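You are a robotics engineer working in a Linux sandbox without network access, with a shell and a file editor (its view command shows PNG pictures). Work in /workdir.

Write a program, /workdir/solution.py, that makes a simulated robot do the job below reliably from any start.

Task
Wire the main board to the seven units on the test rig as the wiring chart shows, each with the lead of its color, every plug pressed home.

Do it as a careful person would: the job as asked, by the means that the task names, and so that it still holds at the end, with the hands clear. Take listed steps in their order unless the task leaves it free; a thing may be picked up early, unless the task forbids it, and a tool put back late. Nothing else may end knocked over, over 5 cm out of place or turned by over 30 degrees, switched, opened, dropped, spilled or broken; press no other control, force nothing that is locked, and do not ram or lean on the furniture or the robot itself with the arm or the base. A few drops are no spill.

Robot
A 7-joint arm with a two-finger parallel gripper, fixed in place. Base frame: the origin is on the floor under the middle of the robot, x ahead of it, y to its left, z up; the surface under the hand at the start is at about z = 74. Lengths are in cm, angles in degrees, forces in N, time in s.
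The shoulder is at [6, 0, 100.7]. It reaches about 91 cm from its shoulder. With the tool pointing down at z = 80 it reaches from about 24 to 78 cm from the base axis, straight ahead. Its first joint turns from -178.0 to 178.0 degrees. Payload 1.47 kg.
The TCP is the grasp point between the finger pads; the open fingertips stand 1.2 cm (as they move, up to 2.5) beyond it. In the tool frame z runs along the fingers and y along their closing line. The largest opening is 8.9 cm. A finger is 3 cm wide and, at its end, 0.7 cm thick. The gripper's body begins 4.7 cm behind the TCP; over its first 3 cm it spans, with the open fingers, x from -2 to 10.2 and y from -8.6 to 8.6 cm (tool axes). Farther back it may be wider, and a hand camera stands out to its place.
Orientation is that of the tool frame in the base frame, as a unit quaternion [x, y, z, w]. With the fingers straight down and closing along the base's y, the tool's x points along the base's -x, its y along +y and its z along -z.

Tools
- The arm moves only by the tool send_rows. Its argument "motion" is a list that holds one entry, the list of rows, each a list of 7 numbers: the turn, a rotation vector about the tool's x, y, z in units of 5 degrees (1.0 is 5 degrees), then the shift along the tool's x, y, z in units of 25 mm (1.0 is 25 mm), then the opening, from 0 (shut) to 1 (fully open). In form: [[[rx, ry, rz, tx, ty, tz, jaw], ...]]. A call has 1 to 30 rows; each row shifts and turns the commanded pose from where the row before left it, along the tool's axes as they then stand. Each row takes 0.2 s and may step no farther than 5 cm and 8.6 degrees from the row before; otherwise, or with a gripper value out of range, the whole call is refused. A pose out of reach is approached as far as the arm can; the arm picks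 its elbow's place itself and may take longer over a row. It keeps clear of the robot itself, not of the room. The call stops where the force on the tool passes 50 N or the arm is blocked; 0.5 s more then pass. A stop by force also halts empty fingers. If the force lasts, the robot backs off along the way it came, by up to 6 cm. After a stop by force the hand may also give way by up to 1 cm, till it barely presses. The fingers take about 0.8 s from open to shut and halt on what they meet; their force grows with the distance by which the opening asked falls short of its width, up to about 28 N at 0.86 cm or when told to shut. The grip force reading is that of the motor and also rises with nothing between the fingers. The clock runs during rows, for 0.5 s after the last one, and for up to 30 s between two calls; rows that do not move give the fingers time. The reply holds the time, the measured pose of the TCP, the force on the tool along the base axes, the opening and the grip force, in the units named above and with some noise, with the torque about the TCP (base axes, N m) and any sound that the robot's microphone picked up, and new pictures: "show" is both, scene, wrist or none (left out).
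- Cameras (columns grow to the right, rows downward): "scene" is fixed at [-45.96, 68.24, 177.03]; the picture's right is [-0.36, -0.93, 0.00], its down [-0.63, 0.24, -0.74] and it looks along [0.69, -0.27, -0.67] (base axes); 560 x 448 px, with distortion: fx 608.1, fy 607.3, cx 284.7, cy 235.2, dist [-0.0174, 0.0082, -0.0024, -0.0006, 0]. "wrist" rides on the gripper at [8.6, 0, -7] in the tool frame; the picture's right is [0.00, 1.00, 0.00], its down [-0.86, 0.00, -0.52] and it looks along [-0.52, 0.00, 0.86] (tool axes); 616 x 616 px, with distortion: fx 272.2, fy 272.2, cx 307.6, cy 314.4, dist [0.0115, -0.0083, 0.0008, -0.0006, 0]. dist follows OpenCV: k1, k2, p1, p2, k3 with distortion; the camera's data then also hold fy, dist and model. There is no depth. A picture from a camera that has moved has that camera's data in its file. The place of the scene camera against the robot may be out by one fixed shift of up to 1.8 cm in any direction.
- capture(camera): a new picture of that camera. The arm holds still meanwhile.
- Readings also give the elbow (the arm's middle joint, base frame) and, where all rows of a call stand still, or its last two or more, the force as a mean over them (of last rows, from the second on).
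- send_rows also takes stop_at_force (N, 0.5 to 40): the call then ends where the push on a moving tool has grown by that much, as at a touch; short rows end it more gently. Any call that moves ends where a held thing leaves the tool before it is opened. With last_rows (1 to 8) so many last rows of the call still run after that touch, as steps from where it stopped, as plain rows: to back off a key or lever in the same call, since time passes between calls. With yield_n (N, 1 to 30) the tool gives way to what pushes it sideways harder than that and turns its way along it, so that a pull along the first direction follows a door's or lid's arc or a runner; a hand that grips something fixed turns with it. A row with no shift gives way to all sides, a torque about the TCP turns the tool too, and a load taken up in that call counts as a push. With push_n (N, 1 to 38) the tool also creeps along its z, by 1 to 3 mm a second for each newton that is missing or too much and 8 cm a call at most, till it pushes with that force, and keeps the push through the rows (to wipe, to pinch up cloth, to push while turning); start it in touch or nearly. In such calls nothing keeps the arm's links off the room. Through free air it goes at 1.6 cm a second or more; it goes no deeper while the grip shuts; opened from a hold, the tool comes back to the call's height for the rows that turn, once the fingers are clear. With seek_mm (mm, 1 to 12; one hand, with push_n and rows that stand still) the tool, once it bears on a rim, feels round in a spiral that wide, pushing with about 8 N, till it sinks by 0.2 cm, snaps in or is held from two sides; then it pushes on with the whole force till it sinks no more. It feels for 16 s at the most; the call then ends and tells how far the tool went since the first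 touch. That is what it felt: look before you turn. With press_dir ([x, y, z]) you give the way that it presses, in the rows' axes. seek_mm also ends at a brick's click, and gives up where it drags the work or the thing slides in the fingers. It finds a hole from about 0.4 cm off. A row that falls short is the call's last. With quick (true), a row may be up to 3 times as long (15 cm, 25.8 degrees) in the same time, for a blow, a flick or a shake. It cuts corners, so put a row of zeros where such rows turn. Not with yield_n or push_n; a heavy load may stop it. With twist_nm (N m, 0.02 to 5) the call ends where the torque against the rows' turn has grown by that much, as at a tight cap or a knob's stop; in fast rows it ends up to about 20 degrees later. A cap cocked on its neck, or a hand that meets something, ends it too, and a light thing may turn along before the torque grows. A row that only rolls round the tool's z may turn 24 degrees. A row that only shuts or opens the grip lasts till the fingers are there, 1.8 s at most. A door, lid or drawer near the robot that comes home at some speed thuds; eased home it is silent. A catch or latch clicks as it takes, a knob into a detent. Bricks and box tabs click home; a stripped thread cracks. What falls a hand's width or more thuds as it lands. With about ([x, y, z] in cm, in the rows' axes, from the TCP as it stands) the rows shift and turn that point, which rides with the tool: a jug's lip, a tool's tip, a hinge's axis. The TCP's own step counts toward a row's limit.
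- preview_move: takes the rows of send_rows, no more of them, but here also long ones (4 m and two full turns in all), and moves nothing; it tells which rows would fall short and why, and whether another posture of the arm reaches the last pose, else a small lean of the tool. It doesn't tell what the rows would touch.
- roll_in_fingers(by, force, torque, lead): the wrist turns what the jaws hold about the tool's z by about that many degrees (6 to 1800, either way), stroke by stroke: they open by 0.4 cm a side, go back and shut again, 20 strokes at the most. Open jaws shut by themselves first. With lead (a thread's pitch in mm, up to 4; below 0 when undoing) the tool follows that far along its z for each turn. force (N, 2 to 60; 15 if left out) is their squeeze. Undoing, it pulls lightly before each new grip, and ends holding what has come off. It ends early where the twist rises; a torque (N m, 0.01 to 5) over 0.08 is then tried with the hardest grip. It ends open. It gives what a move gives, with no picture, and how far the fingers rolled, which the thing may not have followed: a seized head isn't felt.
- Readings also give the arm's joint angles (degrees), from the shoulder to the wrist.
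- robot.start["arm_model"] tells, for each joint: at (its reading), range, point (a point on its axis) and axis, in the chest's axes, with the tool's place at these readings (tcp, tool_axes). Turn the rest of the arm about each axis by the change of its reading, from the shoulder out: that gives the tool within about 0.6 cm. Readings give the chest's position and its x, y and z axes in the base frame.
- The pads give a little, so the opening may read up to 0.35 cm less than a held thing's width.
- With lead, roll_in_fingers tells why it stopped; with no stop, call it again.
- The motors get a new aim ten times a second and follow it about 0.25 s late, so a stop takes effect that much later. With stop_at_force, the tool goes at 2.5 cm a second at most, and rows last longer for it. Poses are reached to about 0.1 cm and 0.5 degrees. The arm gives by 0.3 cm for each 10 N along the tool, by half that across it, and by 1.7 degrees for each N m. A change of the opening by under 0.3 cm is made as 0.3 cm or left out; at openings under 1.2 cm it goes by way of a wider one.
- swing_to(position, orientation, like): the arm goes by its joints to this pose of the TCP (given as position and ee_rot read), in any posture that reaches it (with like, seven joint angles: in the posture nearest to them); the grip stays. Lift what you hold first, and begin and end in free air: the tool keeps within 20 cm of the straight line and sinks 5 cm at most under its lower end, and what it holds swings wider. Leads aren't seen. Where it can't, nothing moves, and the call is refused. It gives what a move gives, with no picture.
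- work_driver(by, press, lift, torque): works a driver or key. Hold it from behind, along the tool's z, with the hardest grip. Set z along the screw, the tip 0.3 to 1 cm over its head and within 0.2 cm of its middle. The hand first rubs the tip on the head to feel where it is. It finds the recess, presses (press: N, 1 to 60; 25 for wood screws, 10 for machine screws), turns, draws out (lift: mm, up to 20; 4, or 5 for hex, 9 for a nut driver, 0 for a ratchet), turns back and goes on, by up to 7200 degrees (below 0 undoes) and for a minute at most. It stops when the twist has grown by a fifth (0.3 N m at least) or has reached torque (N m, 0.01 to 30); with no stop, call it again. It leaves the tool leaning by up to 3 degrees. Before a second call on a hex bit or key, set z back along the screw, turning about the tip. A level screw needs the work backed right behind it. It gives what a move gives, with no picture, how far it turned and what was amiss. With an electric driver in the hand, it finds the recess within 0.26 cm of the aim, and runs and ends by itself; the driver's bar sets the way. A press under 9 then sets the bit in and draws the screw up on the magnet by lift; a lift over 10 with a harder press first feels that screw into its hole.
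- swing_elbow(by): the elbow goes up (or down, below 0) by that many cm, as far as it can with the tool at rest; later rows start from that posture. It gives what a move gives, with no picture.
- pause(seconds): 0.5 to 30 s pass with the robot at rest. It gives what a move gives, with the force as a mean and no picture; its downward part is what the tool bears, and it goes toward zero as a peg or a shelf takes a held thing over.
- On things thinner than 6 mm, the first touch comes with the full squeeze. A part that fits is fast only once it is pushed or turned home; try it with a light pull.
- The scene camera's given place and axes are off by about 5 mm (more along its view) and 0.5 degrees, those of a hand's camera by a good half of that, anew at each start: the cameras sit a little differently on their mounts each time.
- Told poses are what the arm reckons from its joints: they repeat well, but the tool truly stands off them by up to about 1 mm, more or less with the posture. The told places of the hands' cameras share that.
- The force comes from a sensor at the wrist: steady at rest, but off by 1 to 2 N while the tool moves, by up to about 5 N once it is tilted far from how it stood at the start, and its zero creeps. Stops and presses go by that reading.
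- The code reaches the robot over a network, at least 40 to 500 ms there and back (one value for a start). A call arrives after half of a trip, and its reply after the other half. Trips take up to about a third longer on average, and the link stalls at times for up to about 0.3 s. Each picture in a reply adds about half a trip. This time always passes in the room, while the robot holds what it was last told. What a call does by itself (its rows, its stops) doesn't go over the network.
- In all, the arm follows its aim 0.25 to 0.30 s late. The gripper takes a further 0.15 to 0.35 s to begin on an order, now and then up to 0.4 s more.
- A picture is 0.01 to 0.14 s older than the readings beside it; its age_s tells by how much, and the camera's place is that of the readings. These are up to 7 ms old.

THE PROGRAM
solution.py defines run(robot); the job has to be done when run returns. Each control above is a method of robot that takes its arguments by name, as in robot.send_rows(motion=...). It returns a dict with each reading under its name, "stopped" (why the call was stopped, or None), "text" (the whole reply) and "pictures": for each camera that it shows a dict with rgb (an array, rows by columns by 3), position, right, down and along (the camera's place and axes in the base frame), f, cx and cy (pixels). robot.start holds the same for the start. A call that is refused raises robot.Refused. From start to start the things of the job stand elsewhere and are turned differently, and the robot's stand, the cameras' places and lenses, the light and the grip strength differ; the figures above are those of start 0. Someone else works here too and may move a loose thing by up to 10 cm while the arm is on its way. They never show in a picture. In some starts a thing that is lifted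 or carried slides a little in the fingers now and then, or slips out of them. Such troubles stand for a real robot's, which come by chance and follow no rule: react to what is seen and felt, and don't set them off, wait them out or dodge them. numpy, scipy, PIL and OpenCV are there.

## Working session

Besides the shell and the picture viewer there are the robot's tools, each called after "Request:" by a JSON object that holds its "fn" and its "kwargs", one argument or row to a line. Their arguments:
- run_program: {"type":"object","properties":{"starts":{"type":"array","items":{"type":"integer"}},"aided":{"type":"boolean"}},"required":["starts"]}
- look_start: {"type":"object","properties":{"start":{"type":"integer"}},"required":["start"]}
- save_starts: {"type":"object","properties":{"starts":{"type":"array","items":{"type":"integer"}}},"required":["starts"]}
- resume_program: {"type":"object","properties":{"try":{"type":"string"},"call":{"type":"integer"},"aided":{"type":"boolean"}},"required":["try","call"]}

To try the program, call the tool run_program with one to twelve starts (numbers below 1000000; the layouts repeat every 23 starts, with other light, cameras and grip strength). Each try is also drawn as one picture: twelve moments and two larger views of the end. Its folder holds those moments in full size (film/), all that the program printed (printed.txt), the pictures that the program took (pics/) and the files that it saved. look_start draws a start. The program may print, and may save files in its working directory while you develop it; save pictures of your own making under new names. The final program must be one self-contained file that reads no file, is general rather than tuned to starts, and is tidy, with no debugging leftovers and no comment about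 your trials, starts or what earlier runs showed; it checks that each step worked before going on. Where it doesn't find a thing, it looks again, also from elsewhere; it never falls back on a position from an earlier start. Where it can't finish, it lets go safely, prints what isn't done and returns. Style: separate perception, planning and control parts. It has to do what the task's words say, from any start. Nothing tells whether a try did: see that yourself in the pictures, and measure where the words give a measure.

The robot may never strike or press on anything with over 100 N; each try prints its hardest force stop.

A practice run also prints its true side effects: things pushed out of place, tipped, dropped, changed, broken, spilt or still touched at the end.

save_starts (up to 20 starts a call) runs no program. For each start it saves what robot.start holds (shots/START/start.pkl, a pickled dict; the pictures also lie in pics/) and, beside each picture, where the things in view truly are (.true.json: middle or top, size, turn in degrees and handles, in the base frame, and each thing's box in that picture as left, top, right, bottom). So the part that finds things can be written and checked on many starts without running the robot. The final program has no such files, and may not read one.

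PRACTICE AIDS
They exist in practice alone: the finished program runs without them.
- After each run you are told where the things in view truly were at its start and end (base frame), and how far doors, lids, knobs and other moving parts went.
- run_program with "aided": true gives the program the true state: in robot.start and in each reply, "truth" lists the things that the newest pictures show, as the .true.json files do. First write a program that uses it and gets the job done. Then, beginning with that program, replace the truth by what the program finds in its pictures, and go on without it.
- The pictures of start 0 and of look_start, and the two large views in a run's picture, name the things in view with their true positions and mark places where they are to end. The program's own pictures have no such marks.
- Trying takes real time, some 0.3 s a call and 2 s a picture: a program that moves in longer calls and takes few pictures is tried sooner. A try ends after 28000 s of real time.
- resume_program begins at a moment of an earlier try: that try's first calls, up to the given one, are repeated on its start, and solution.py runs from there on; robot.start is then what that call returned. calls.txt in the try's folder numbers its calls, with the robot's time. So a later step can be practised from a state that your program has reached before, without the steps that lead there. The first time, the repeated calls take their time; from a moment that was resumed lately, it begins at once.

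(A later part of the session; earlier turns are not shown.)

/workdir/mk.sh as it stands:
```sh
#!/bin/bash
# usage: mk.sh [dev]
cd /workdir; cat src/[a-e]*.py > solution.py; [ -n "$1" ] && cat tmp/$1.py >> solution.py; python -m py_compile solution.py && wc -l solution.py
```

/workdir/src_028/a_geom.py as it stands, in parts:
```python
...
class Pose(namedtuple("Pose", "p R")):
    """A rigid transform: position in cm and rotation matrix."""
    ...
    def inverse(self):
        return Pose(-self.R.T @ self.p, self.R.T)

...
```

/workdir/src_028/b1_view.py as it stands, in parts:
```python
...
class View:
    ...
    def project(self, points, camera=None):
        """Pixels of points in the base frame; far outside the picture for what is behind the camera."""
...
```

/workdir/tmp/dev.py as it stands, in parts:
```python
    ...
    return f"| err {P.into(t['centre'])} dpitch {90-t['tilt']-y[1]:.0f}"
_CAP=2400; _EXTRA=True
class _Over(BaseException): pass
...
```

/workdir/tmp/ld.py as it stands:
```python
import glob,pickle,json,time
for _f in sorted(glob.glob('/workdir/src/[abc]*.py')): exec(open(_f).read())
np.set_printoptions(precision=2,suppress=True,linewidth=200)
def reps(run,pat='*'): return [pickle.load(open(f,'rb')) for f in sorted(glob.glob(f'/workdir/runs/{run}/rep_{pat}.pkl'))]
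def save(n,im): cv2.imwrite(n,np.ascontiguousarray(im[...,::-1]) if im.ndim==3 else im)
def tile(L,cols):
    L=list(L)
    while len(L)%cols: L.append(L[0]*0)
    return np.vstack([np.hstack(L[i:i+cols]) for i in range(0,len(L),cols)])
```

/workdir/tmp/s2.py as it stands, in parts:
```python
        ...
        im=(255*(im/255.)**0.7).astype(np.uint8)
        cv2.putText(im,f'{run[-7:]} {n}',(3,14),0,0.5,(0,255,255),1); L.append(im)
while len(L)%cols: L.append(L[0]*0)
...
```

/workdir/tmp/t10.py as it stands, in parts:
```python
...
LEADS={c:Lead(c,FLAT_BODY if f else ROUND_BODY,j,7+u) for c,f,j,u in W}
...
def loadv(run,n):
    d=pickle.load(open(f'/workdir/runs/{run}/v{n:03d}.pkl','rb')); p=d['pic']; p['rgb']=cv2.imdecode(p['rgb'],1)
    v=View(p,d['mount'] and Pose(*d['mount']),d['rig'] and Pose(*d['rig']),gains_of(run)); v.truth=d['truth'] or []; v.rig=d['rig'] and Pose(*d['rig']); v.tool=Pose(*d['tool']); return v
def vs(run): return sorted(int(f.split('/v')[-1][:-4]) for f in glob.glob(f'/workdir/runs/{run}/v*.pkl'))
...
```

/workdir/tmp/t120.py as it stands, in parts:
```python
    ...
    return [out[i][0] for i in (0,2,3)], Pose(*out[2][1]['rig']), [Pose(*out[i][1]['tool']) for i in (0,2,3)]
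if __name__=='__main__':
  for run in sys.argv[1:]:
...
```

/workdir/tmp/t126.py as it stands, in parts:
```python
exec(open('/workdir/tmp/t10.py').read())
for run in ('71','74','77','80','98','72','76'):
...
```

```bash
cd /workdir; (python tmp/fake.py 0 1 2 3 4 5 6 7 8 9 10 11 > tmp/f1.txt 2>&1 & python tmp/fake.py 12 13 14 15 16 17 18 19 20 21 22 > tmp/f2.txt 2>&1; wait); cat tmp/f1.txt tmp/f2.txt | sed 's/ \[.*//' | cut -c1-330
```

```text
0 seated 14 sim 1007 real 24 swings 45 q4 167 whiA:68/0 whiB:50/-180 greA:68/0 greB:48/-90 purA:68/-180 purB:58/-90 yelA:56/-60 yelB:56/-90 redA:62/-180 redB:53/-120 bluA:68/-180 bluB:54/-90 oraA:68/0 oraB:68/-60
1 seated 14 sim 1012 real 24 swings 48 q4 157 whiA:62/0 whiB:59/-180 greA:68/0 greB:59/-180 purA:68/-180 purB:56/-90 yelA:56/-60 yelB:62/-90 redA:68/-180 redB:52/-60 bluA:68/-180 bluB:50/-60 oraA:68/0 oraB:52/-90
2 seated 14 sim 1022 real 21 swings 50 q4 159 whiA:68/0 whiB:53/-90 greA:68/0 greB:62/0 purA:68/-180 purB:65/0 yelA:50/-60 yelB:58/-90 redA:62/-180 redB:55/-60 bluA:68/-180 bluB:58/-90 oraA:68/0 oraB:50/-90
white lead: the arm finds no way on with the plug
red lead: the arm finds no pose from which to look
3 seated 14 sim 1036 real 23 swings 46 q4 166 whiA:53/0 whiB:50/-180 greA:68/0 greB:57/-180 purA:68/-180 purB:54/-90 yelA:68/-60 yelB:53/-90 redA:53/-180 redB:53/-90 bluA:68/-180 bluB:60/-90 oraA:68/0 oraB:61/-90
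4 seated 14 sim 1019 real 22 swings 47 q4 156 whiA:68/0 whiB:59/-90 greA:68/0 greB:55/-180 purA:68/-180 purB:56/-90 yelA:68/-90 yelB:56/-90 redA:68/-180 redB:58/-90 bluA:68/-180 bluB:53/-90 oraA:68/0 oraB:53/-90
5 seated 14 sim 1014 real 22 swings 47 q4 164 whiA:56/0 whiB:56/-90 greA:68/0 greB:61/-180 purA:68/-180 purB:65/-180 yelA:68/-90 yelB:53/-90 redA:68/-180 redB:55/-90 bluA:68/-180 bluB:56/-90 oraA:68/0 oraB:68/-60
6 seated 14 sim 1040 real 22 swings 50 q4 152 whiA:56/0 whiB:53/-180 greA:68/0 greB:61/-90 purA:68/-180 purB:66/0 yelA:56/-60 yelB:53/-90 redA:68/-180 redB:61/-60 bluA:68/-180 bluB:62/-120 oraA:56/0 oraB:52/-90
7 seated 14 sim 1026 real 27 swings 51 q4 162 whiA:62/0 whiB:53/-180 greA:68/0 greB:56/-90 purA:68/-180 purB:67/0 yelA:56/-60 yelB:54/-90 redA:68/-180 redB:47/-60 bluA:68/-180 bluB:59/-60 oraA:68/0 oraB:53/-90
8 seated 14 sim 1068 real 29 swings 59 q4 162 whiA:56/0 whiB:62/-180 greA:56/0 greB:53/-180 purA:68/-180 purB:69/-180 yelA:68/-90 yelB:53/-90 redA:68/-180 redB:20/-63 redB:54/-60 bluA:68/-180 bluB:55/-90 oraA:68/0 oraB:53/-90
9 seated 14 sim 1005 real 21 swings 48 q4 163 whiA:62/0 whiB:53/-180 greA:68/0 greB:62/-180 purA:68/-180 purB:54/-90 yelA:56/-60 yelB:53/-90 redA:68/-180 redB:47/-60 bluA:68/-180 bluB:50/-60 oraA:68/0 oraB:51/-90
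10 seated 14 sim 1048 real 22 swings 52 q4 160 whiA:50/0 whiB:53/-180 greA:68/0 greB:53/-90 purA:68/-180 purB:64/0 yelA:56/-60 yelB:47/-90 redA:68/-180 redB:60/-90 bluA:68/-180 bluB:51/-90 oraA:68/0 oraB:54/-90
11 seated 14 sim 1040 real 23 swings 53 q4 164 whiA:68/0 whiB:63/-90 greA:68/0 greB:57/-180 purA:68/-180 purB:55/-90 yelA:68/-90 yelB:53/-90 redA:50/-180 redB:20/-117 redB:62/-90 bluA:68/-180 bluB:63/-90 oraA:68/0 oraB:61/-90
12 seated 14 sim 1022 real 26 swings 49 q4 172 whiA:68/0 whiB:58/-180 greA:62/0 greB:56/-180 purA:68/-180 purB:66/0 yelA:50/-60 yelB:59/-90 redA:68/-180 redB:54/-90 bluA:62/-180 bluB:59/-90 oraA:68/0 oraB:62/-90
13 seated 14 sim 1037 real 26 swings 60 q4 162 whiA:68/0 whiB:63/-180 greA:62/0 greB:57/-90 purA:68/-180 purB:53/-90 yelA:62/-60 yelB:53/-90 redA:68/-180 redB:59/-60 bluA:68/-180 bluB:61/-90 oraA:68/0 oraB:47/-90
14 seated 14 sim 1031 real 24 swings 50 q4 165 whiA:68/0 whiB:55/-90 greA:68/0 greB:50/-180 purA:68/-180 purB:68/0 yelA:56/-60 yelB:53/-90 redA:68/-180 redB:53/-90 bluA:68/-180 bluB:58/-90 oraA:68/0 oraB:57/-60
15 seated 14 sim 1030 real 23 swings 48 q4 157 whiA:62/0 whiB:55/-90 greA:68/0 greB:51/-180 purA:68/-180 purB:53/-90 yelA:56/-60 yelB:53/-90 redA:56/-180 redB:56/-150 bluA:68/-180 bluB:54/-90 oraA:68/0 oraB:53/-60
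16 seated 14 sim 1014 real 23 swings 48 q4 161 whiA:68/0 whiB:50/-180 greA:68/0 greB:54/-90 purA:68/-180 purB:64/0 yelA:56/-60 yelB:62/-90 redA:68/-180 redB:58/-60 bluA:68/-180 bluB:54/-90 oraA:68/0 oraB:53/-90
17 seated 14 sim 1030 real 22 swings 49 q4 160 whiA:56/0 whiB:55/-180 greA:62/0 greB:54/-90 purA:68/-180 purB:63/-90 yelA:62/-60 yelB:56/-90 redA:68/-180 redB:56/-90 bluA:68/-180 bluB:53/-90 oraA:68/0 oraB:55/-90
18 seated 14 sim 1034 real 25 swings 52 q4 164 whiA:56/0 whiB:53/-180 greA:62/0 greB:53/-90 purA:68/-180 purB:68/0 yelA:50/-60 yelB:53/-90 redA:68/-180 redB:59/-90 bluA:68/-180 bluB:59/-90 oraA:62/0 oraB:50/-90
19 seated 14 sim 1037 real 25 swings 52 q4 154 whiA:62/0 whiB:56/-90 greA:68/0 greB:50/-90 purA:68/-180 purB:56/-90 yelA:56/-60 yelB:58/-90 redA:56/-180 redB:53/-90 bluA:62/-180 bluB:56/-90 oraA:68/0 oraB:60/-90
20 seated 14 sim 1036 real 23 swings 51 q4 152 whiA:62/0 whiB:55/-90 greA:68/0 greB:57/-180 purA:68/-180 purB:47/-90 yelA:56/-60 yelB:53/-90 redA:68/-180 redB:56/-90 bluA:68/-180 bluB:58/-90 oraA:68/0 oraB:55/-90
21 seated 14 sim 1044 real 26 swings 51 q4 157 whiA:62/0 whiB:55/-90 greA:62/0 greB:55/-180 purA:68/-180 purB:60/-90 yelA:50/-60 yelB:54/-90 redA:68/-180 redB:56/-90 bluA:68/-180 bluB:51/-90 oraA:68/0 oraB:20/-117 oraB:57/-90
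22 seated 14 sim 1037 real 24 swings 50 q4 163 whiA:56/0 whiB:54/-180 greA:68/0 greB:54/-90 purA:68/-180 purB:69/0 yelA:56/-60 yelB:59/-90 redA:68/-180 redB:58/-90 bluA:68/-180 bluB:63/-90 oraA:68/0 oraB:58/-90
```

```bash
cd /workdir; sed -i 's/_EXTRA=True/_EXTRA=False/' tmp/dev.py; ./mk.sh dev
```

```text
2096 solution.py
```

Request:
{"fn": "run_program", "kwargs": {
  "starts": [71,76]
}}

```text
start 71: the program ran to its end; ended at 2411 s after 1063 calls; force stops 0; side effects: none; picture: runs/031_start71/film.png
truly, at the start (base frame, cm): red lead middle [51.7, -40.1, 74.3]; red plug middle [37.4, -40.8, 74.7], turned -88.0 degrees; red plug middle [66.0, -39.6, 74.7], turned -88.0 degrees; blue lead middle [52.8, 21.8, 74.3]; blue plug middle [38.6, 20.4, 74.7], turned -85.0 degrees; blue plug middle [67.1, 23.1, 74.7], turned -85.0 degrees; white lead middle [46.7, 17.9, 74.3]; white plug middle [32.6, 15.6, 74.6], turned -81.0 degrees; white plug middle [60.8, 20.0, 74.6], turned -81.0 degrees; yellow lead middle [44.5, -34.2, 74.3]; yellow plug middle [30.2, -32.7, 74.7], turned -96.0 degrees; yellow plug middle [58.7, -35.9, 74.7], turned -96.0 degrees; purple lead middle [45.3, -51.4, 74.3]; purple plug middle [31.3, -48.3, 74.6], turned -103.0 degrees; purple plug middle [59.2, -54.7, 74.6], turned -103.0 degrees; orange lead middle [41.1, 27.3, 74.3]
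truly, at the end (base frame, cm): red lead middle [51.7, -40.1, 74.3]; red plug middle [37.4, -40.8, 74.7], turned -88.0 degrees; red plug middle [66.0, -39.6, 74.7], turned -88.0 degrees; blue lead middle [52.8, 21.8, 74.3]; blue plug middle [38.6, 20.4, 74.7], turned -85.0 degrees; blue plug middle [67.1, 23.1, 74.7], turned -85.0 degrees; white lead middle [44.5, -9.2, 82.1]; white plug middle [41.3, -4.8, 77.0], turned -54.0 degrees; white plug middle [44.8, -12.6, 79.0], turned 0.0 degrees; yellow lead middle [44.5, -34.3, 74.3]; yellow plug middle [30.2, -33.1, 74.7], turned -96.0 degrees; yellow plug middle [58.7, -35.9, 74.7], turned -96.0 degrees; purple lead middle [45.3, -51.4, 74.3]; purple plug middle [31.3, -48.3, 74.6], turned -103.0 degrees; purple plug middle [59.2, -54.7, 74.6], turned -103.0 degrees; orange lead middle [41.1, 27.3, 74.3]
white lead: the plug has given way in the fingers
white lead: the plug has given way in the fingers
white lead: the free white plug cannot be taken
white lead: the plug has given way in the fingers
white lead: the free white plug cannot be taken
white lead: the white plug is not where it was
white lead: the free white plug cannot be taken
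time cap
seated 1 time 2410.9

start 76: the program ran to its end; ended at 2419 s after 1470 calls; force stops 0; side effects: none; picture: runs/031_start76/film.png
truly, at the start (base frame, cm): red lead middle [65.7, -41.0, 74.3]; red plug middle [51.4, -39.7, 74.7], turned -96.0 degrees; red plug middle [79.9, -42.6, 74.7], turned -96.0 degrees; blue lead middle [50.6, 30.6, 74.3]; blue plug middle [36.3, 30.8, 74.7], turned -91.0 degrees; blue plug middle [64.9, 30.2, 74.7], turned -91.0 degrees; white lead middle [56.7, 17.8, 74.3]; white plug middle [42.9, 14.1, 74.6], turned -75.0 degrees; white plug middle [70.6, 21.3, 74.6], turned -75.0 degrees; yellow lead middle [54.9, -37.4, 74.3]; yellow plug middle [40.7, -36.2, 74.7], turned -95.0 degrees; yellow plug middle [69.2, -38.8, 74.7], turned -95.0 degrees; purple lead middle [54.4, -49.1, 74.3]; purple plug middle [40.2, -50.7, 74.6], turned -84.0 degrees; purple plug middle [68.6, -47.6, 74.6], turned -84.0 degrees; orange lead middle [65.0, 23.8, 74.3]
truly, at the end (base frame, cm): red lead middle [65.7, -41.0, 74.3]; red plug middle [79.9, -42.6, 74.7], turned -96.0 degrees; blue lead middle [50.6, 30.6, 74.3]; blue plug middle [36.3, 30.8, 74.7], turned -91.0 degrees; blue plug middle [64.9, 30.2, 74.7], turned -91.0 degrees; white lead middle [52.6, -4.2, 80.1]; white plug middle [60.3, -0.6, 78.0], turned -120.0 degrees; white plug middle [54.7, -12.5, 79.1], turned -180.0 degrees; yellow lead middle [54.9, -37.4, 74.3]; yellow plug middle [40.7, -36.2, 74.7], turned -95.0 degrees; purple plug middle [40.2, -50.7, 74.6], turned -84.0 degrees; purple plug middle [68.6, -47.6, 74.6], turned -84.0 degrees; orange lead middle [65.0, 23.8, 74.3]; orange plug middle [50.8, 21.6, 74.7], turned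 -82.0 degrees; orange plug middle [79.1, 25.7, 74.7], turned -82.0 degrees; green lead middle [52.2, -10.0, 80.4]
green lead: the plug did not go into its socket
green lead: the plug did not go into its socket
green lead: something is in the way of the green plug
green lead: the green plug is not where it was
green lead: the fingers did not close squarely on the green plug
green lead: the plug has given way in the fingers
green lead: the flat green plug sits askew in the fingers
green lead: the fingers did not close squarely on the green plug
white lead: the fingers did not close squarely on the white plug
time cap
seated 2 time 2418.8
```

```bash
cd /workdir; python tmp/ev.py 031_start71 031_start76; head -70 runs/031_start71/log.txt | cut -c1-230
```

```text
start71 48.whAlay 74.whAnogrip 132.whA!SETBACK_peck_the_plu 162.whAnogrip 178.whAlay 200.whApv whA:74/-180 334.whB!SETBACK_peck_the_plu 349.whBnogrip 349.whB!cannot_be_taken 371.whBlay 383.whBnogrip 393.whBlay 438.whB!SETBACK_peck_the_plu 462.whBnone 561.whB!cannot_be_taken 586.whBnone 660.whBOVER 672.P4 672.lay 673.POP whA:68/-90x3 763.whB!not_where 786.whBnone 881.whB!cannot_be_taken 909.whBnone
start76 whA:62/0x2r whB:59/-180r grA:68/0x2 245.grBIN(57/-180,x2) 539.grB!not_go 850.grBlay 869.grB!in_the_way 887.grB!not_where 909.grB!squarely 1081.grB!SETBACK_peck_the_plu 1104.grB!SETBACK_connect_othe 1126.grBlay 1132.grBOVER 1144.P5 1144.lay 1145.POP grA:50/0x2 1251.grB!squarely 1254.grBPOP 1278.grBAGAIN 1311.grB!squarely 1337.whBnone
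[18 28s] rig [44.52 -8.92 74.  ] -89.8 mount [-0.09  0.4   0.37] [-0.16  0.3  -0.35] grip None b1 r0 p4f y3 w2f g6f o5 
[24 38s] scan (36, 6) red:(32,-8)(30,21) purple:(39,-14)(45,14) yellow:(24,-15)(27,14)
[29 45s] scan (-36, 6) blue:(-32,22)(-29,-6) white:(-29,16c)(-25,-12) green:(-54,-7)(-44,20) orange:(-37,-18)(-36,10)
[29 45s] == connect_board white
[37 58s]   inspect white [-24.9 -11.9   0.6] [-79.  -0.   0.] h 0.0 
[48 79s]   grasped lean 20 w 1.8 open 3.4 tipx -0.35 width 1.79 N 27.2 
[48 79s] == lay_down white
[54 99s]   carried side 180 w 1.79 
[60 110s] scan (-36, 6) blue:(-32,22)(-29,-6) green:(-53,-7)(-44,20) orange:(-36,10)(-37,-18)
[60 110s] == connect_board white
[63 116s] scan (0, -10) blue:(-29,-6)(-32,22) yellow:(27,14)(24,-14) white:(-13,-14)(15,-13)
[70 129s]   inspect white [-12.9 -13.4   0.7] [-177.    7.    0.] h 0.0 
[74 138s]   no grip
[82 151s]   inspect white [ 15.2 -12.7   0.6] [ 2. -0.  0.] h 0.0 
[94 172s]   grasped lean 62 w 1.8 open 3.4 tipx -0.41 width 1.79 N 28.1 
[99 186s]   carried side 0 w 1.79 
[130 232s]    press 1.15/0 1.05/4 1.03/8 1.02/13 0.96/16 0.90/19 0.65/20 0.46/21 0.33/21r-4 0.11/20r-4 -0.03/22 -0.39/18r-4 -0.42/22 -0.43/25r-4 -0.37/20r+8 -0.12/19r+6 -0.32/20 -0.14/20r+5 -0.40/21 -0.25/22r+5 -0.40/22r-8 -0.40/2
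[132 234s] SETBACK peck the plug has given way in the fingers w 1.79 q [-108.   92.   93.  123.  -66.   87.  106.]
[138 250s] == connect_board white
[141 255s] scan (0, -10) yellow:(26,14)(24,-14)
[145 260s] scan (36, 6) red:(30,22)(32,-7) purple:(39,-13)(46,15) yellow:(24,-14)(27,14)
[150 270s] scan (-36, 6) blue:(-32,22)(-30,-6) green:(-54,-7)(-45,21) orange:(-37,-18)(-36,11)
[155 280s] scan (48, -8) red:(32,-7)(30,21) purple:(46,14)(39,-13) yellow:(24,-15)(27,14)
[162 292s]   inspect white [ -5.1 -13.8   2.1] [-166.   67.    2.] h 0.0 
[162 292s]   no grip
[168 305s]   inspect white [ -5.1 -13.8   2.1] [-166.   68. -177.] h 0.0 
[178 327s]   grasped lean 20 w 1.8 open 3.4 tipx -0.94 width 1.79 N 28.1 
[178 327s] == lay_down white
[184 346s]   carried side 0 w 1.79 
[187 354s] == connect_board white
[190 358s] scan (0, -10) blue:(-29,-6)(-32,22) yellow:(27,14)(24,-15) white:(14,-14)(-13,-12)
[197 369s]   inspect white [-13.2 -12.    1.2] [157.  28.  -0.] h 0.0 
[200 378s]   preview would fall short: row 1, 2, 3 (row 1: the arm would meet the robot's body; short by 4.8 cm and 0.0 degrees; another posture of the arm reaches the las
[201 380s]   preview would fall short: row 1, 2, 3 (row 1: the arm would meet the robot's body; short by 2.8 cm and 0.0 degrees; another posture of the arm reaches the las
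[202 381s]   preview would fall short: row 1, 2, 3 (row 1: the arm would meet the robot's body; short by 5.7 cm and 0.0 degrees; another posture of the arm reaches the las
[212 396s]   grasped lean 74 w 1.8 open 3.4 tipx -0.83 width 1.79 N 27.9 
[217 410s]   carried side 180 w 1.79 
[234 437s]    press 1.08/-0 0.92/3 0.82/5 0.68/8 0.59/12 0.50/15 0.10/12snap 0.09/18 0.09/23
[234 437s]   HOME off [ 0.04  0.17 -0.1 ]
[238 447s] == connect_other_end white
[245 456s]   inspect white [16.5 -8.5  1.6] [-135.   -2.   63.] h 0.4 
[253 474s]   grasped lean 68 w 1.2 open 2.8 tipx -0.78 width 1.22 N 27.9 
[256 481s]   carried side -90 w 1.22 
[270 503s]    press 1.46/0 1.35/4 1.35/8 1.33/12 1.33/16 1.32/21
[280 515s]    press 1.40/0 1.38/5 1.37/9 1.36/13 1.35/18
[289 528s]    press 1.42/-0 1.37/3 1.37/7 1.36/12 1.35/15 1.29/19
[297 539s]    press 1.45/0 1.32/3 1.32/7 1.31/11 1.30/16
[305 550s]    press 1.46/0 1.34/4 1.34/8 1.33/13 1.32/16
[332 589s]    press 1.38/0 1.33/3 1.31/7 1.29/12 1.29/15 1.21/20 1.05/20r-4 1.00/23 0.81/22r-4 0.58/20r-4 0.18/17r-4 -0.01/17 -0.01/21 0.06/19r+8 -0.05/21 -0.02/19r+6 -0.19/18 -0.20/22 -0.20/21r+5 -0.16/20r+5 -0.29/20r-8 -0.29/24 
[334 590s] SETBACK peck the plug has given way in the fingers w 1.22 q [ 87.  96. -94. 146. 106.  88. 122.]
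[341 609s] == connect_other_end white
[349 621s]   inspect white [16.4 -8.1  1.2] [-126.  -41.   60.] h -0.4 
[349 621s]   no grip
[349 621s]   no grip
[349 621s] SETBACK connect_other_end the free white plug cannot be taken w 2.81 q [ 109.   32. -109.  166.  130.   -3.  -38.]
[351 639s] == connect_other_end white
[359 651s]   inspect white [16.1 -8.2  1.4] [-139.   33.   91.] h 0.0 
[371 686s]   grasped lean 20 w 1.2 open 2.8 tipx -0.67 width 1.22 N 27.9 
[371 686s] == lay_down white
[374 692s]   carried side -63 w 1.22 
[377 697s] == connect_other_end white
[383 704s]   inspect white [ 10.9 -14.3   1.1] [-80.  -5.  33.] h 0.0 
[383 704s]   no grip
[393 721s]   grasped lean 20 w 1.8 open 3.4 tipx -0.01 width 1.79 N 28.3 
[393 721s] == lay_down white
[396 726s]   carried side 243 w 1.79 
[399 731s] == connect_other_end white
[405 739s]   inspect white [ -3.3 -14.    0.6] [-119.   -0.    0.] h 0.0 
[415 769s]   grasped lean 50 w 1.8 open 2.7 tipx 0.00 width 1.86 N 28.1 
[418 775s]   carried side 180 w 1.86 
```

```bash
cd /workdir; head -75 runs/031_start76/log.txt | cut -c1-200
```

```text
[15 25s] rig [54.67 -9.12 74.  ] -90.0 mount [0.01 0.09 0.55] [0.08 0.02 0.2 ] grip None b1 r0 p4f y3 w2f g6f o5 
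[20 36s] scan (36, 6) red:(31,-3)(34,25) purple:(42,-15)(39,14) yellow:(27,-14)(30,14c)
[25 43s] scan (-36, 6) blue:(-40,-18)(-39,10) white:(-30,16)(-23,-12) green:(-48,-10)(-48,18) orange:(-31,-4)(-35,24)
[25 43s] == connect_board white
[32 52s]   inspect white [-30.2  16.    0.6] [103.  -0.   0.] h 0.0 
[42 68s]   grasped lean 62 w 1.8 open 3.4 tipx -0.42 width 1.79 N 27.8 
[48 87s]   carried side 0 w 1.79 
[61 108s]    press 1.03/0 0.94/4 0.94/8 0.93/12 0.93/16
[77 130s]    press 1.16/0 1.00/2 0.88/5 0.83/10 0.81/14 0.68/15 0.64/19 0.56/21 0.01/13snapr-4 0.00/18 -0.01/21
[77 130s]   HOME off [-0.13 -0.02 -0.02]
[82 141s] == connect_other_end white
[90 154s]   inspect white [-13.  -12.9   1. ] [-109.   22.   -0.] h 0.0 
[98 173s]   grasped lean 59 w 1.8 open 3.4 tipx -0.84 width 1.79 N 27.9 
[101 179s]   carried side 180 w 1.79 
[120 209s]    press 1.21/0 1.01/2 0.89/5 0.85/9 0.84/12 0.71/15 0.65/19 0.60/22 0.08/13snapr-4 0.08/19 0.06/22
[120 209s]   HOME off [ 0.01 -0.01 -0.08]
[130 228s] scan (-36, 6) blue:(-39,10)(-40,-18) green:(-48,-10)(-48,18) orange:(-31,-4)(-35,24)
[130 228s] == connect_board green
[137 239s]   inspect green [-48.2  18.4   0.6] [88. -0.  0.] h 0.0 
[145 250s]   grasped lean 68 w 1.8 open 3.4 tipx -0.46 width 1.79 N 28.0 
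[151 270s]   carried side 0 w 1.79 
[165 293s]    press 0.87/0 0.82/4 0.82/8 0.82/13 0.81/16 0.80/21
[180 313s]    press 0.84/0 0.68/3 0.60/5 0.56/10 0.39/11 0.34/14 -0.09/10snap -0.09/14 -0.10/20 -0.11/23
[180 313s]   HOME off [-0.2  -0.04  0.09]
[184 324s] == connect_other_end green
[191 336s]   inspect green [ -8.8 -12.5   1. ] [-108.   19.   -0.] h 0.0 
[199 350s]   grasped lean 57 w 1.8 open 3.4 tipx -0.88 width 1.79 N 27.6 
[202 357s]   carried side 180 w 1.79 
[217 382s]    press 0.88/-0 0.72/1 0.60/4 0.53/8 0.52/12 0.52/15 0.51/18
[243 419s]    press 0.88/0 0.74/3 0.74/8 0.73/10 0.70/14 0.62/15 0.41/16 0.39/18 0.32/21 0.18/20r-4 0.07/20r-4 0.06/24 -0.09/24r-4 -0.35/23r-4 -0.12/21r+8 -0.10/17r+6 -0.14/21 -0.14/19r+5 -0.17/23 -0.
[245 420s]   IN off [-0.61 -0.06  0.08]
[263 451s]    press 0.85/-0 0.55/-0 0.34/-0 0.08/0 0.08/3 0.08/8 0.08/12 0.08/14 0.07/17
[275 468s]    press 0.82/0 0.52/0 0.30/0 0.09/0 0.06/4 0.05/8 0.05/10 0.04/15 0.04/17
[287 485s]    press 0.85/-0 0.57/0 0.33/0 0.06/1 0.08/5 0.08/8 0.08/12 0.07/16 0.07/19
[299 502s]    press 0.82/0 0.59/0 0.37/0 0.09/1 0.09/4 0.08/8 0.08/12 0.08/15 0.07/18
[311 520s]    press 0.83/-0 0.51/0 0.28/0 0.07/2 0.07/6 0.07/9 0.06/14 0.06/16 0.05/20
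[325 538s]    press 0.83/-0 0.51/0 0.31/0 0.08/1 0.08/5 0.07/8 0.07/12 0.07/15 0.06/20
[337 555s]    press 0.77/-0 0.51/0 0.27/-0 0.07/1 0.06/6 0.06/8 0.06/13 0.06/16 0.05/20
[349 572s]    press 0.74/0 0.56/0 0.30/0 0.05/1 0.04/4 0.04/8 0.03/11 0.03/15 0.02/18
[361 590s]    press 0.77/0 0.54/0 0.30/0 0.07/1 0.07/5 0.06/8 0.06/13 0.06/16 0.05/20
[373 607s]    press 0.76/0 0.57/-0 0.32/0 0.07/0 0.06/3 0.06/8 0.06/11 0.05/14 0.05/17
[386 624s]    press 0.75/-0 0.50/-0 0.24/0 0.07/1 0.07/7 0.07/10 0.06/14 0.06/17
[402 648s]    press 0.96/0 0.66/0 0.47/0 0.26/0 0.25/5 0.24/8 0.22/12 0.08/13 0.07/16 0.06/19 0.04/22 -0.01/22r-4 -0.05/22r-4
[413 663s]    press 0.62/0 0.42/0 0.13/0 0.04/3 0.03/7 0.02/10 0.02/14 0.02/16
[425 680s]    press 0.78/-0 0.56/-0 0.32/-0 0.05/1 0.04/4 0.03/7 0.03/11 0.03/15 0.03/18
[437 698s]    press 0.82/-0 0.58/-0 0.34/0 0.05/0 0.03/3 0.03/7 0.03/10 0.02/15 0.02/17
[451 716s]    press 0.82/0 0.60/0 0.33/0 0.11/0 0.04/3 0.03/7 0.02/11 0.02/13 0.01/18
[463 733s]    press 0.78/-0 0.48/0 0.29/0 0.04/0 0.03/5 0.03/8 0.02/12 0.02/14 0.02/19
[475 751s]    press 0.82/0 0.58/0 0.34/0 0.03/0 0.05/3 0.05/8 0.04/11 0.04/14 0.04/18
[487 768s]    press 0.78/0 0.58/0 0.28/0 0.08/0 0.03/4 0.03/9 0.03/11 0.02/15 0.02/18
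[502 790s]    press 0.93/0 0.63/0 0.43/0 0.16/0 0.07/4 0.03/6 -0.03/10 -0.04/13 -0.05/16 -0.06/19 -0.07/23 -0.07/22r-4
[515 807s]    press 0.65/0 0.47/0 0.17/0 0.05/2 0.05/6 0.04/11 0.04/13 0.04/18
[527 825s]    press 0.83/0 0.52/0 0.31/0 0.08/0 0.03/3 0.01/6 -0.00/11 -0.01/13 -0.02/17
[539 842s]    press 0.81/-0 0.56/-0 0.29/0 0.06/0 0.03/5 0.02/8 0.02/10 0.01/15 -0.00/18
[539 842s] SETBACK peck the plug did not go into its socket w 1.79 q [ 129.  -44. -137.   97.  -70.   62.  -65.]
[546 862s] == connect_other_end green
[554 874s]   inspect green [ -8.1 -11.1   1.5] [-93.  26.  63.] h 0.0 
[566 894s]   grasped lean 61 w 1.2 open 2.8 tipx -0.88 width 1.21 N 27.3 
[569 900s]   carried side -90 w 1.21 
[583 923s]    press 1.02/1 0.95/4 0.94/8 0.94/10 0.93/14 0.92/17
[594 937s]    press 0.96/0 0.86/4 0.86/6 0.86/10 0.85/14 0.84/17
[603 950s]    press 1.03/-0 1.00/4 1.00/7 0.99/10 0.99/14 0.98/17
[611 961s]    press 1.17/3 1.17/7 1.17/11 1.16/15 1.15/17
[621 975s]    press 1.07/0 0.92/3 0.92/6 0.92/9 0.91/13 0.90/16 0.87/20
[633 993s]    press 1.32/3 1.31/6 1.22/9 1.21/13 1.21/17 1.19/19 1.15/22 1.04/21r-4 0.95/20r-4
[643 1007s]    press 0.94/0 0.87/3 0.87/6 0.86/9 0.88/13 0.87/15 0.87/18
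[651 1019s]    press 1.06/2 1.05/7 1.05/10 1.05/13 1.03/18
[665 1037s]    press 1.07/0 0.88/1 0.87/6 0.87/10 0.85/13 0.84/16 0.77/19 0.73/21 0.69/20r-4
[674 1050s]    press 1.05/0 0.99/4 0.98/8 0.98/11 0.98/16 0.97/18
[683 1063s]    press 0.99/0 0.95/4 0.94/7 0.93/10 0.91/13 0.90/16
[698 1084s]    press 1.24/0 1.08/2 1.02/6 1.02/9 0.85/11 0.85/14 0.83/17 0.81/19 0.76/21 0.72/20r-4 0.72/22 0.69/22r-4
[707 1097s]    press 1.00/-0 0.90/4 0.89/6 0.89/11 0.87/13 0.86/17
[716 1110s]    press 0.91/0 0.88/3 0.87/7 0.87/11 0.87/15 0.87/18
[731 1130s]    press 1.11/-0 0.96/1 0.90/5 0.88/8 0.82/10 0.81/13 0.80/17 0.79/19 0.78/22 0.73/21r-4
[740 1142s]    press 0.94/0 0.90/4 0.89/8 0.89/11 0.89/16 0.85/18
```

```bash
cd /workdir; cat > tmp/t130.py <<'E'
exec(open('/workdir/tmp/t10.py').read())
import sys
def crop(run,n,col,size=420,h=45):
    v=loadv(run,n); d=pickle.load(open(f'/workdir/runs/{run}/v{n:03d}.pkl','rb')); lead=LEADS[col]
    P=v.tool@Pose(*d['grip'][0]).inverse(); w=d['grip'][1]; body=lead.body.copy()
    if abs(2*body[1]-w)>0.01: body[:2]=body[1::-1]
    c=v.project(P.out([0,0,1.2])); k=size/(2*h*1.3); M=np.array([[k,0,size/2-k*c[0]],[0,k,size/2-k*c[1]]])
    im=cv2.warpAffine(v.rgb,M,(size,size),flags=cv2.INTER_CUBIC); im=(255*(im/255.)**0.65).astype(np.uint8)
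    f=lambda X:(v.project(X)@M[:,:2].T+M[:,2]).round().astype(int)
    for p in f(P.out([[body[0],y*body[1],z*1.2] for y in(-1,1) for z in(-1,1)]+[[0,0,2.1]])): cv2.drawMarker(im,tuple(p.tolist()),(0,255,255),0,9,1)
    for p in f(v.rig.out(SOCKETS)): cv2.drawMarker(im,tuple(p.tolist()),(255,0,255),0,9,1)
    cv2.putText(im,f'{run[-7:]} {n}',(3,14),0,0.5,(255,255,0),1); return im
if __name__=='__main__':
    L=[]
    for a in sys.argv[3:]:
        run,col,ns=a.split(':'); V=vs(run)
        for n in ns.split(','): L.append(crop(run,max(k for k in V if k<=int(n)),col))
    save(sys.argv[1],tile(L,int(sys.argv[2])))
E
ls runs/031_start71/*.pkl | sed 's/.*\/v//;s/.pkl//' | tr '\n' ' '; echo; ls runs/031_start76/*.pkl | sed 's/.*\/v//;s/.pkl//' | tr '\n' ' '; python tmp/t130.py tmp/o.png 4 031_start71:white:99,106,132,225,256,263,334 031_start76:green:202,209,245,254,539
```

```text
005 008 013 018 024 029 034 037 044 047 054 060 063 067 070 079 082 090 093 099 104 132 141 145 150 155 159 162 165 168 174 177 184 190 194 197 208 211 217 222 242 245 249 252 256 261 272 334 346 349 356 359 366 369 374 380 383 389 392 396 402 405 411 414 418 423 438 447 450 453 456 459 462 469 472 478 481 487 490 495 498 503 506 509 512 517 520 526 529 534 537 543 546 552 555 558 561 568 571 577 580 583 586 592 595 600 603 609 612 618 621 624 627 630 633 639 642 648 651 657 660 678 684 687 693 696 702 707 716 743 746 751 754 760 763 771 774 777 780 783 786 789 792 797 800 805 808 814 817 823 826 831 834 839 842 845 848 854 857 863 866 872 875 878 881 889 892 897 900 906 909 915 918 923 926 932 935 940 943 949 952 957 960 
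004 007 010 015 020 025 029 032 038 041 048 053 063 087 090 094 097 101 1017 106 1081 1093 1096 1100 1103 1112 1115 1122 1125 1129 1150 1156 1161 1164 1171 1174 1181 1186 1196 1218 1221 1227 1230 1236 1239 1246 1249 1257 1263 1266 1272 1278 1284 1292 130 1300 1320 1323 1326 1329 1334 1337 134 1343 1346 1352 1355 1361 1364 137 1370 1373 1378 1381 1388 1391 1396 1399 141 144 151 156 167 188 191 195 198 202 207 245 251 313 375 439 504 551 554 561 564 569 574 585 653 718 783 827 830 836 839 845 848 853 859 862 866 869 877 880 887 895 898 905 908 916 919 926 929 934 939 950 
```

View /workdir/tmp/o.png

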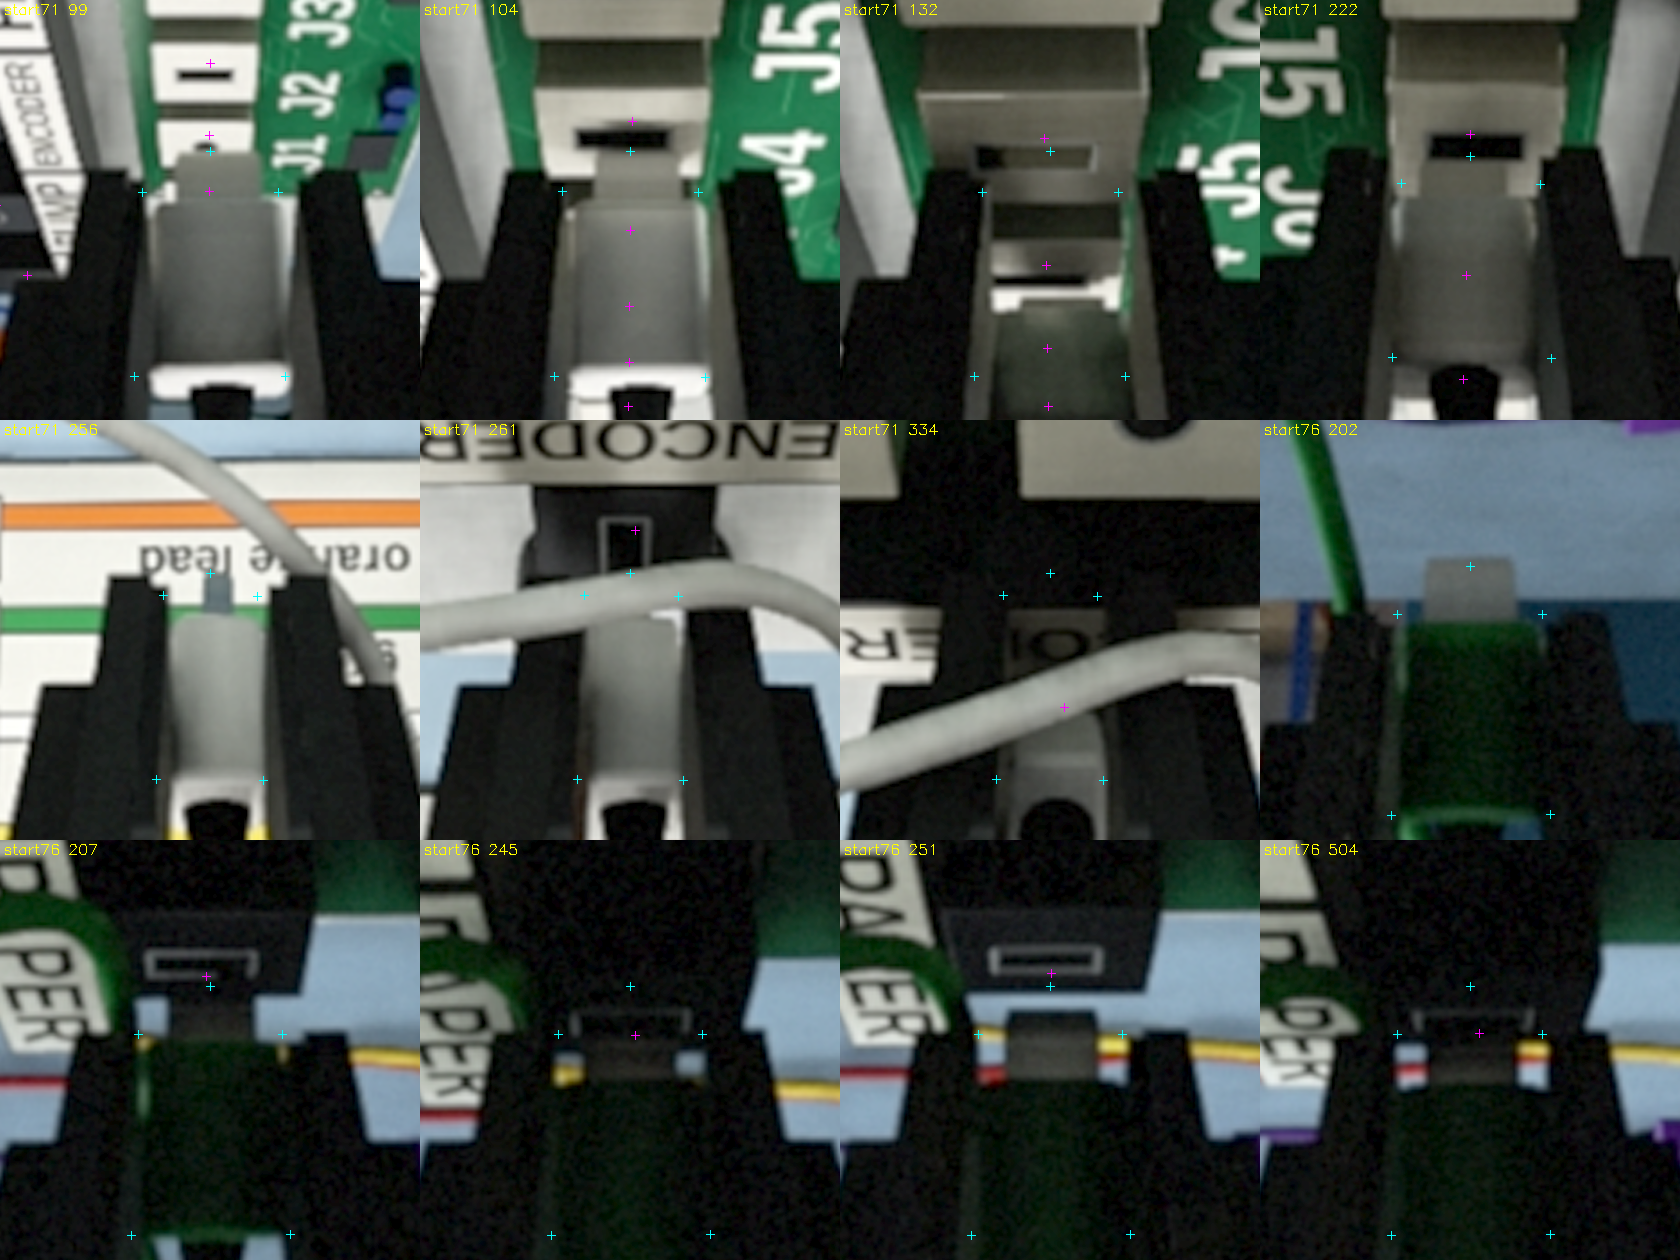

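```bash
cd /workdir; cat > tmp/t131.py <<'E'
exec(open('/workdir/tmp/t10.py').read())
import sys
def hand_img(run):
    V=vs(run); return np.max([loadv(run,n).rgb for n in V[:4]],axis=0), loadv(run,V[4])
L=[]
for run in sys.argv[1:]:
    im,v=hand_img(run); k=5; row=[]
    for sgn in (-1,1):
        c=np.array([307+sgn*140,410]); M=np.array([[k,0,400-k*c[0]],[0,k,400-k*c[1]]],float)
        o=cv2.warpAffine(im,M,(800,800),flags=cv2.INTER_CUBIC); o=(255*(o/255.)**0.6).astype(np.uint8)
        T=v.told@Pose(np.array([8.6,0,-7.]),np.array([[0,-np.cos(np.radians(31.1)),-np.sin(np.radians(31.1))],[1,0,0],[0,-np.sin(np.radians(31.1)),np.cos(np.radians(31.1))]])).inverse()
        for p in (v.project(T.out([[x,sgn*(4.44+y),z] for x in(-1.5,1.5) for y in (0,.7) for z in (1.2,-1.0)]))@M[:,:2].T+M[:,2]).round().astype(int): cv2.drawMarker(o,tuple(p.tolist()),(0,255,255),0,11,1)
        cv2.putText(o,run,(3,14),0,0.5,(255,0,0),1); row.append(o)
    L+=row
save('tmp/o.png',tile(L,2))
E
python tmp/t131.py 028_start74 031_start71
```

```text
(no output)
```

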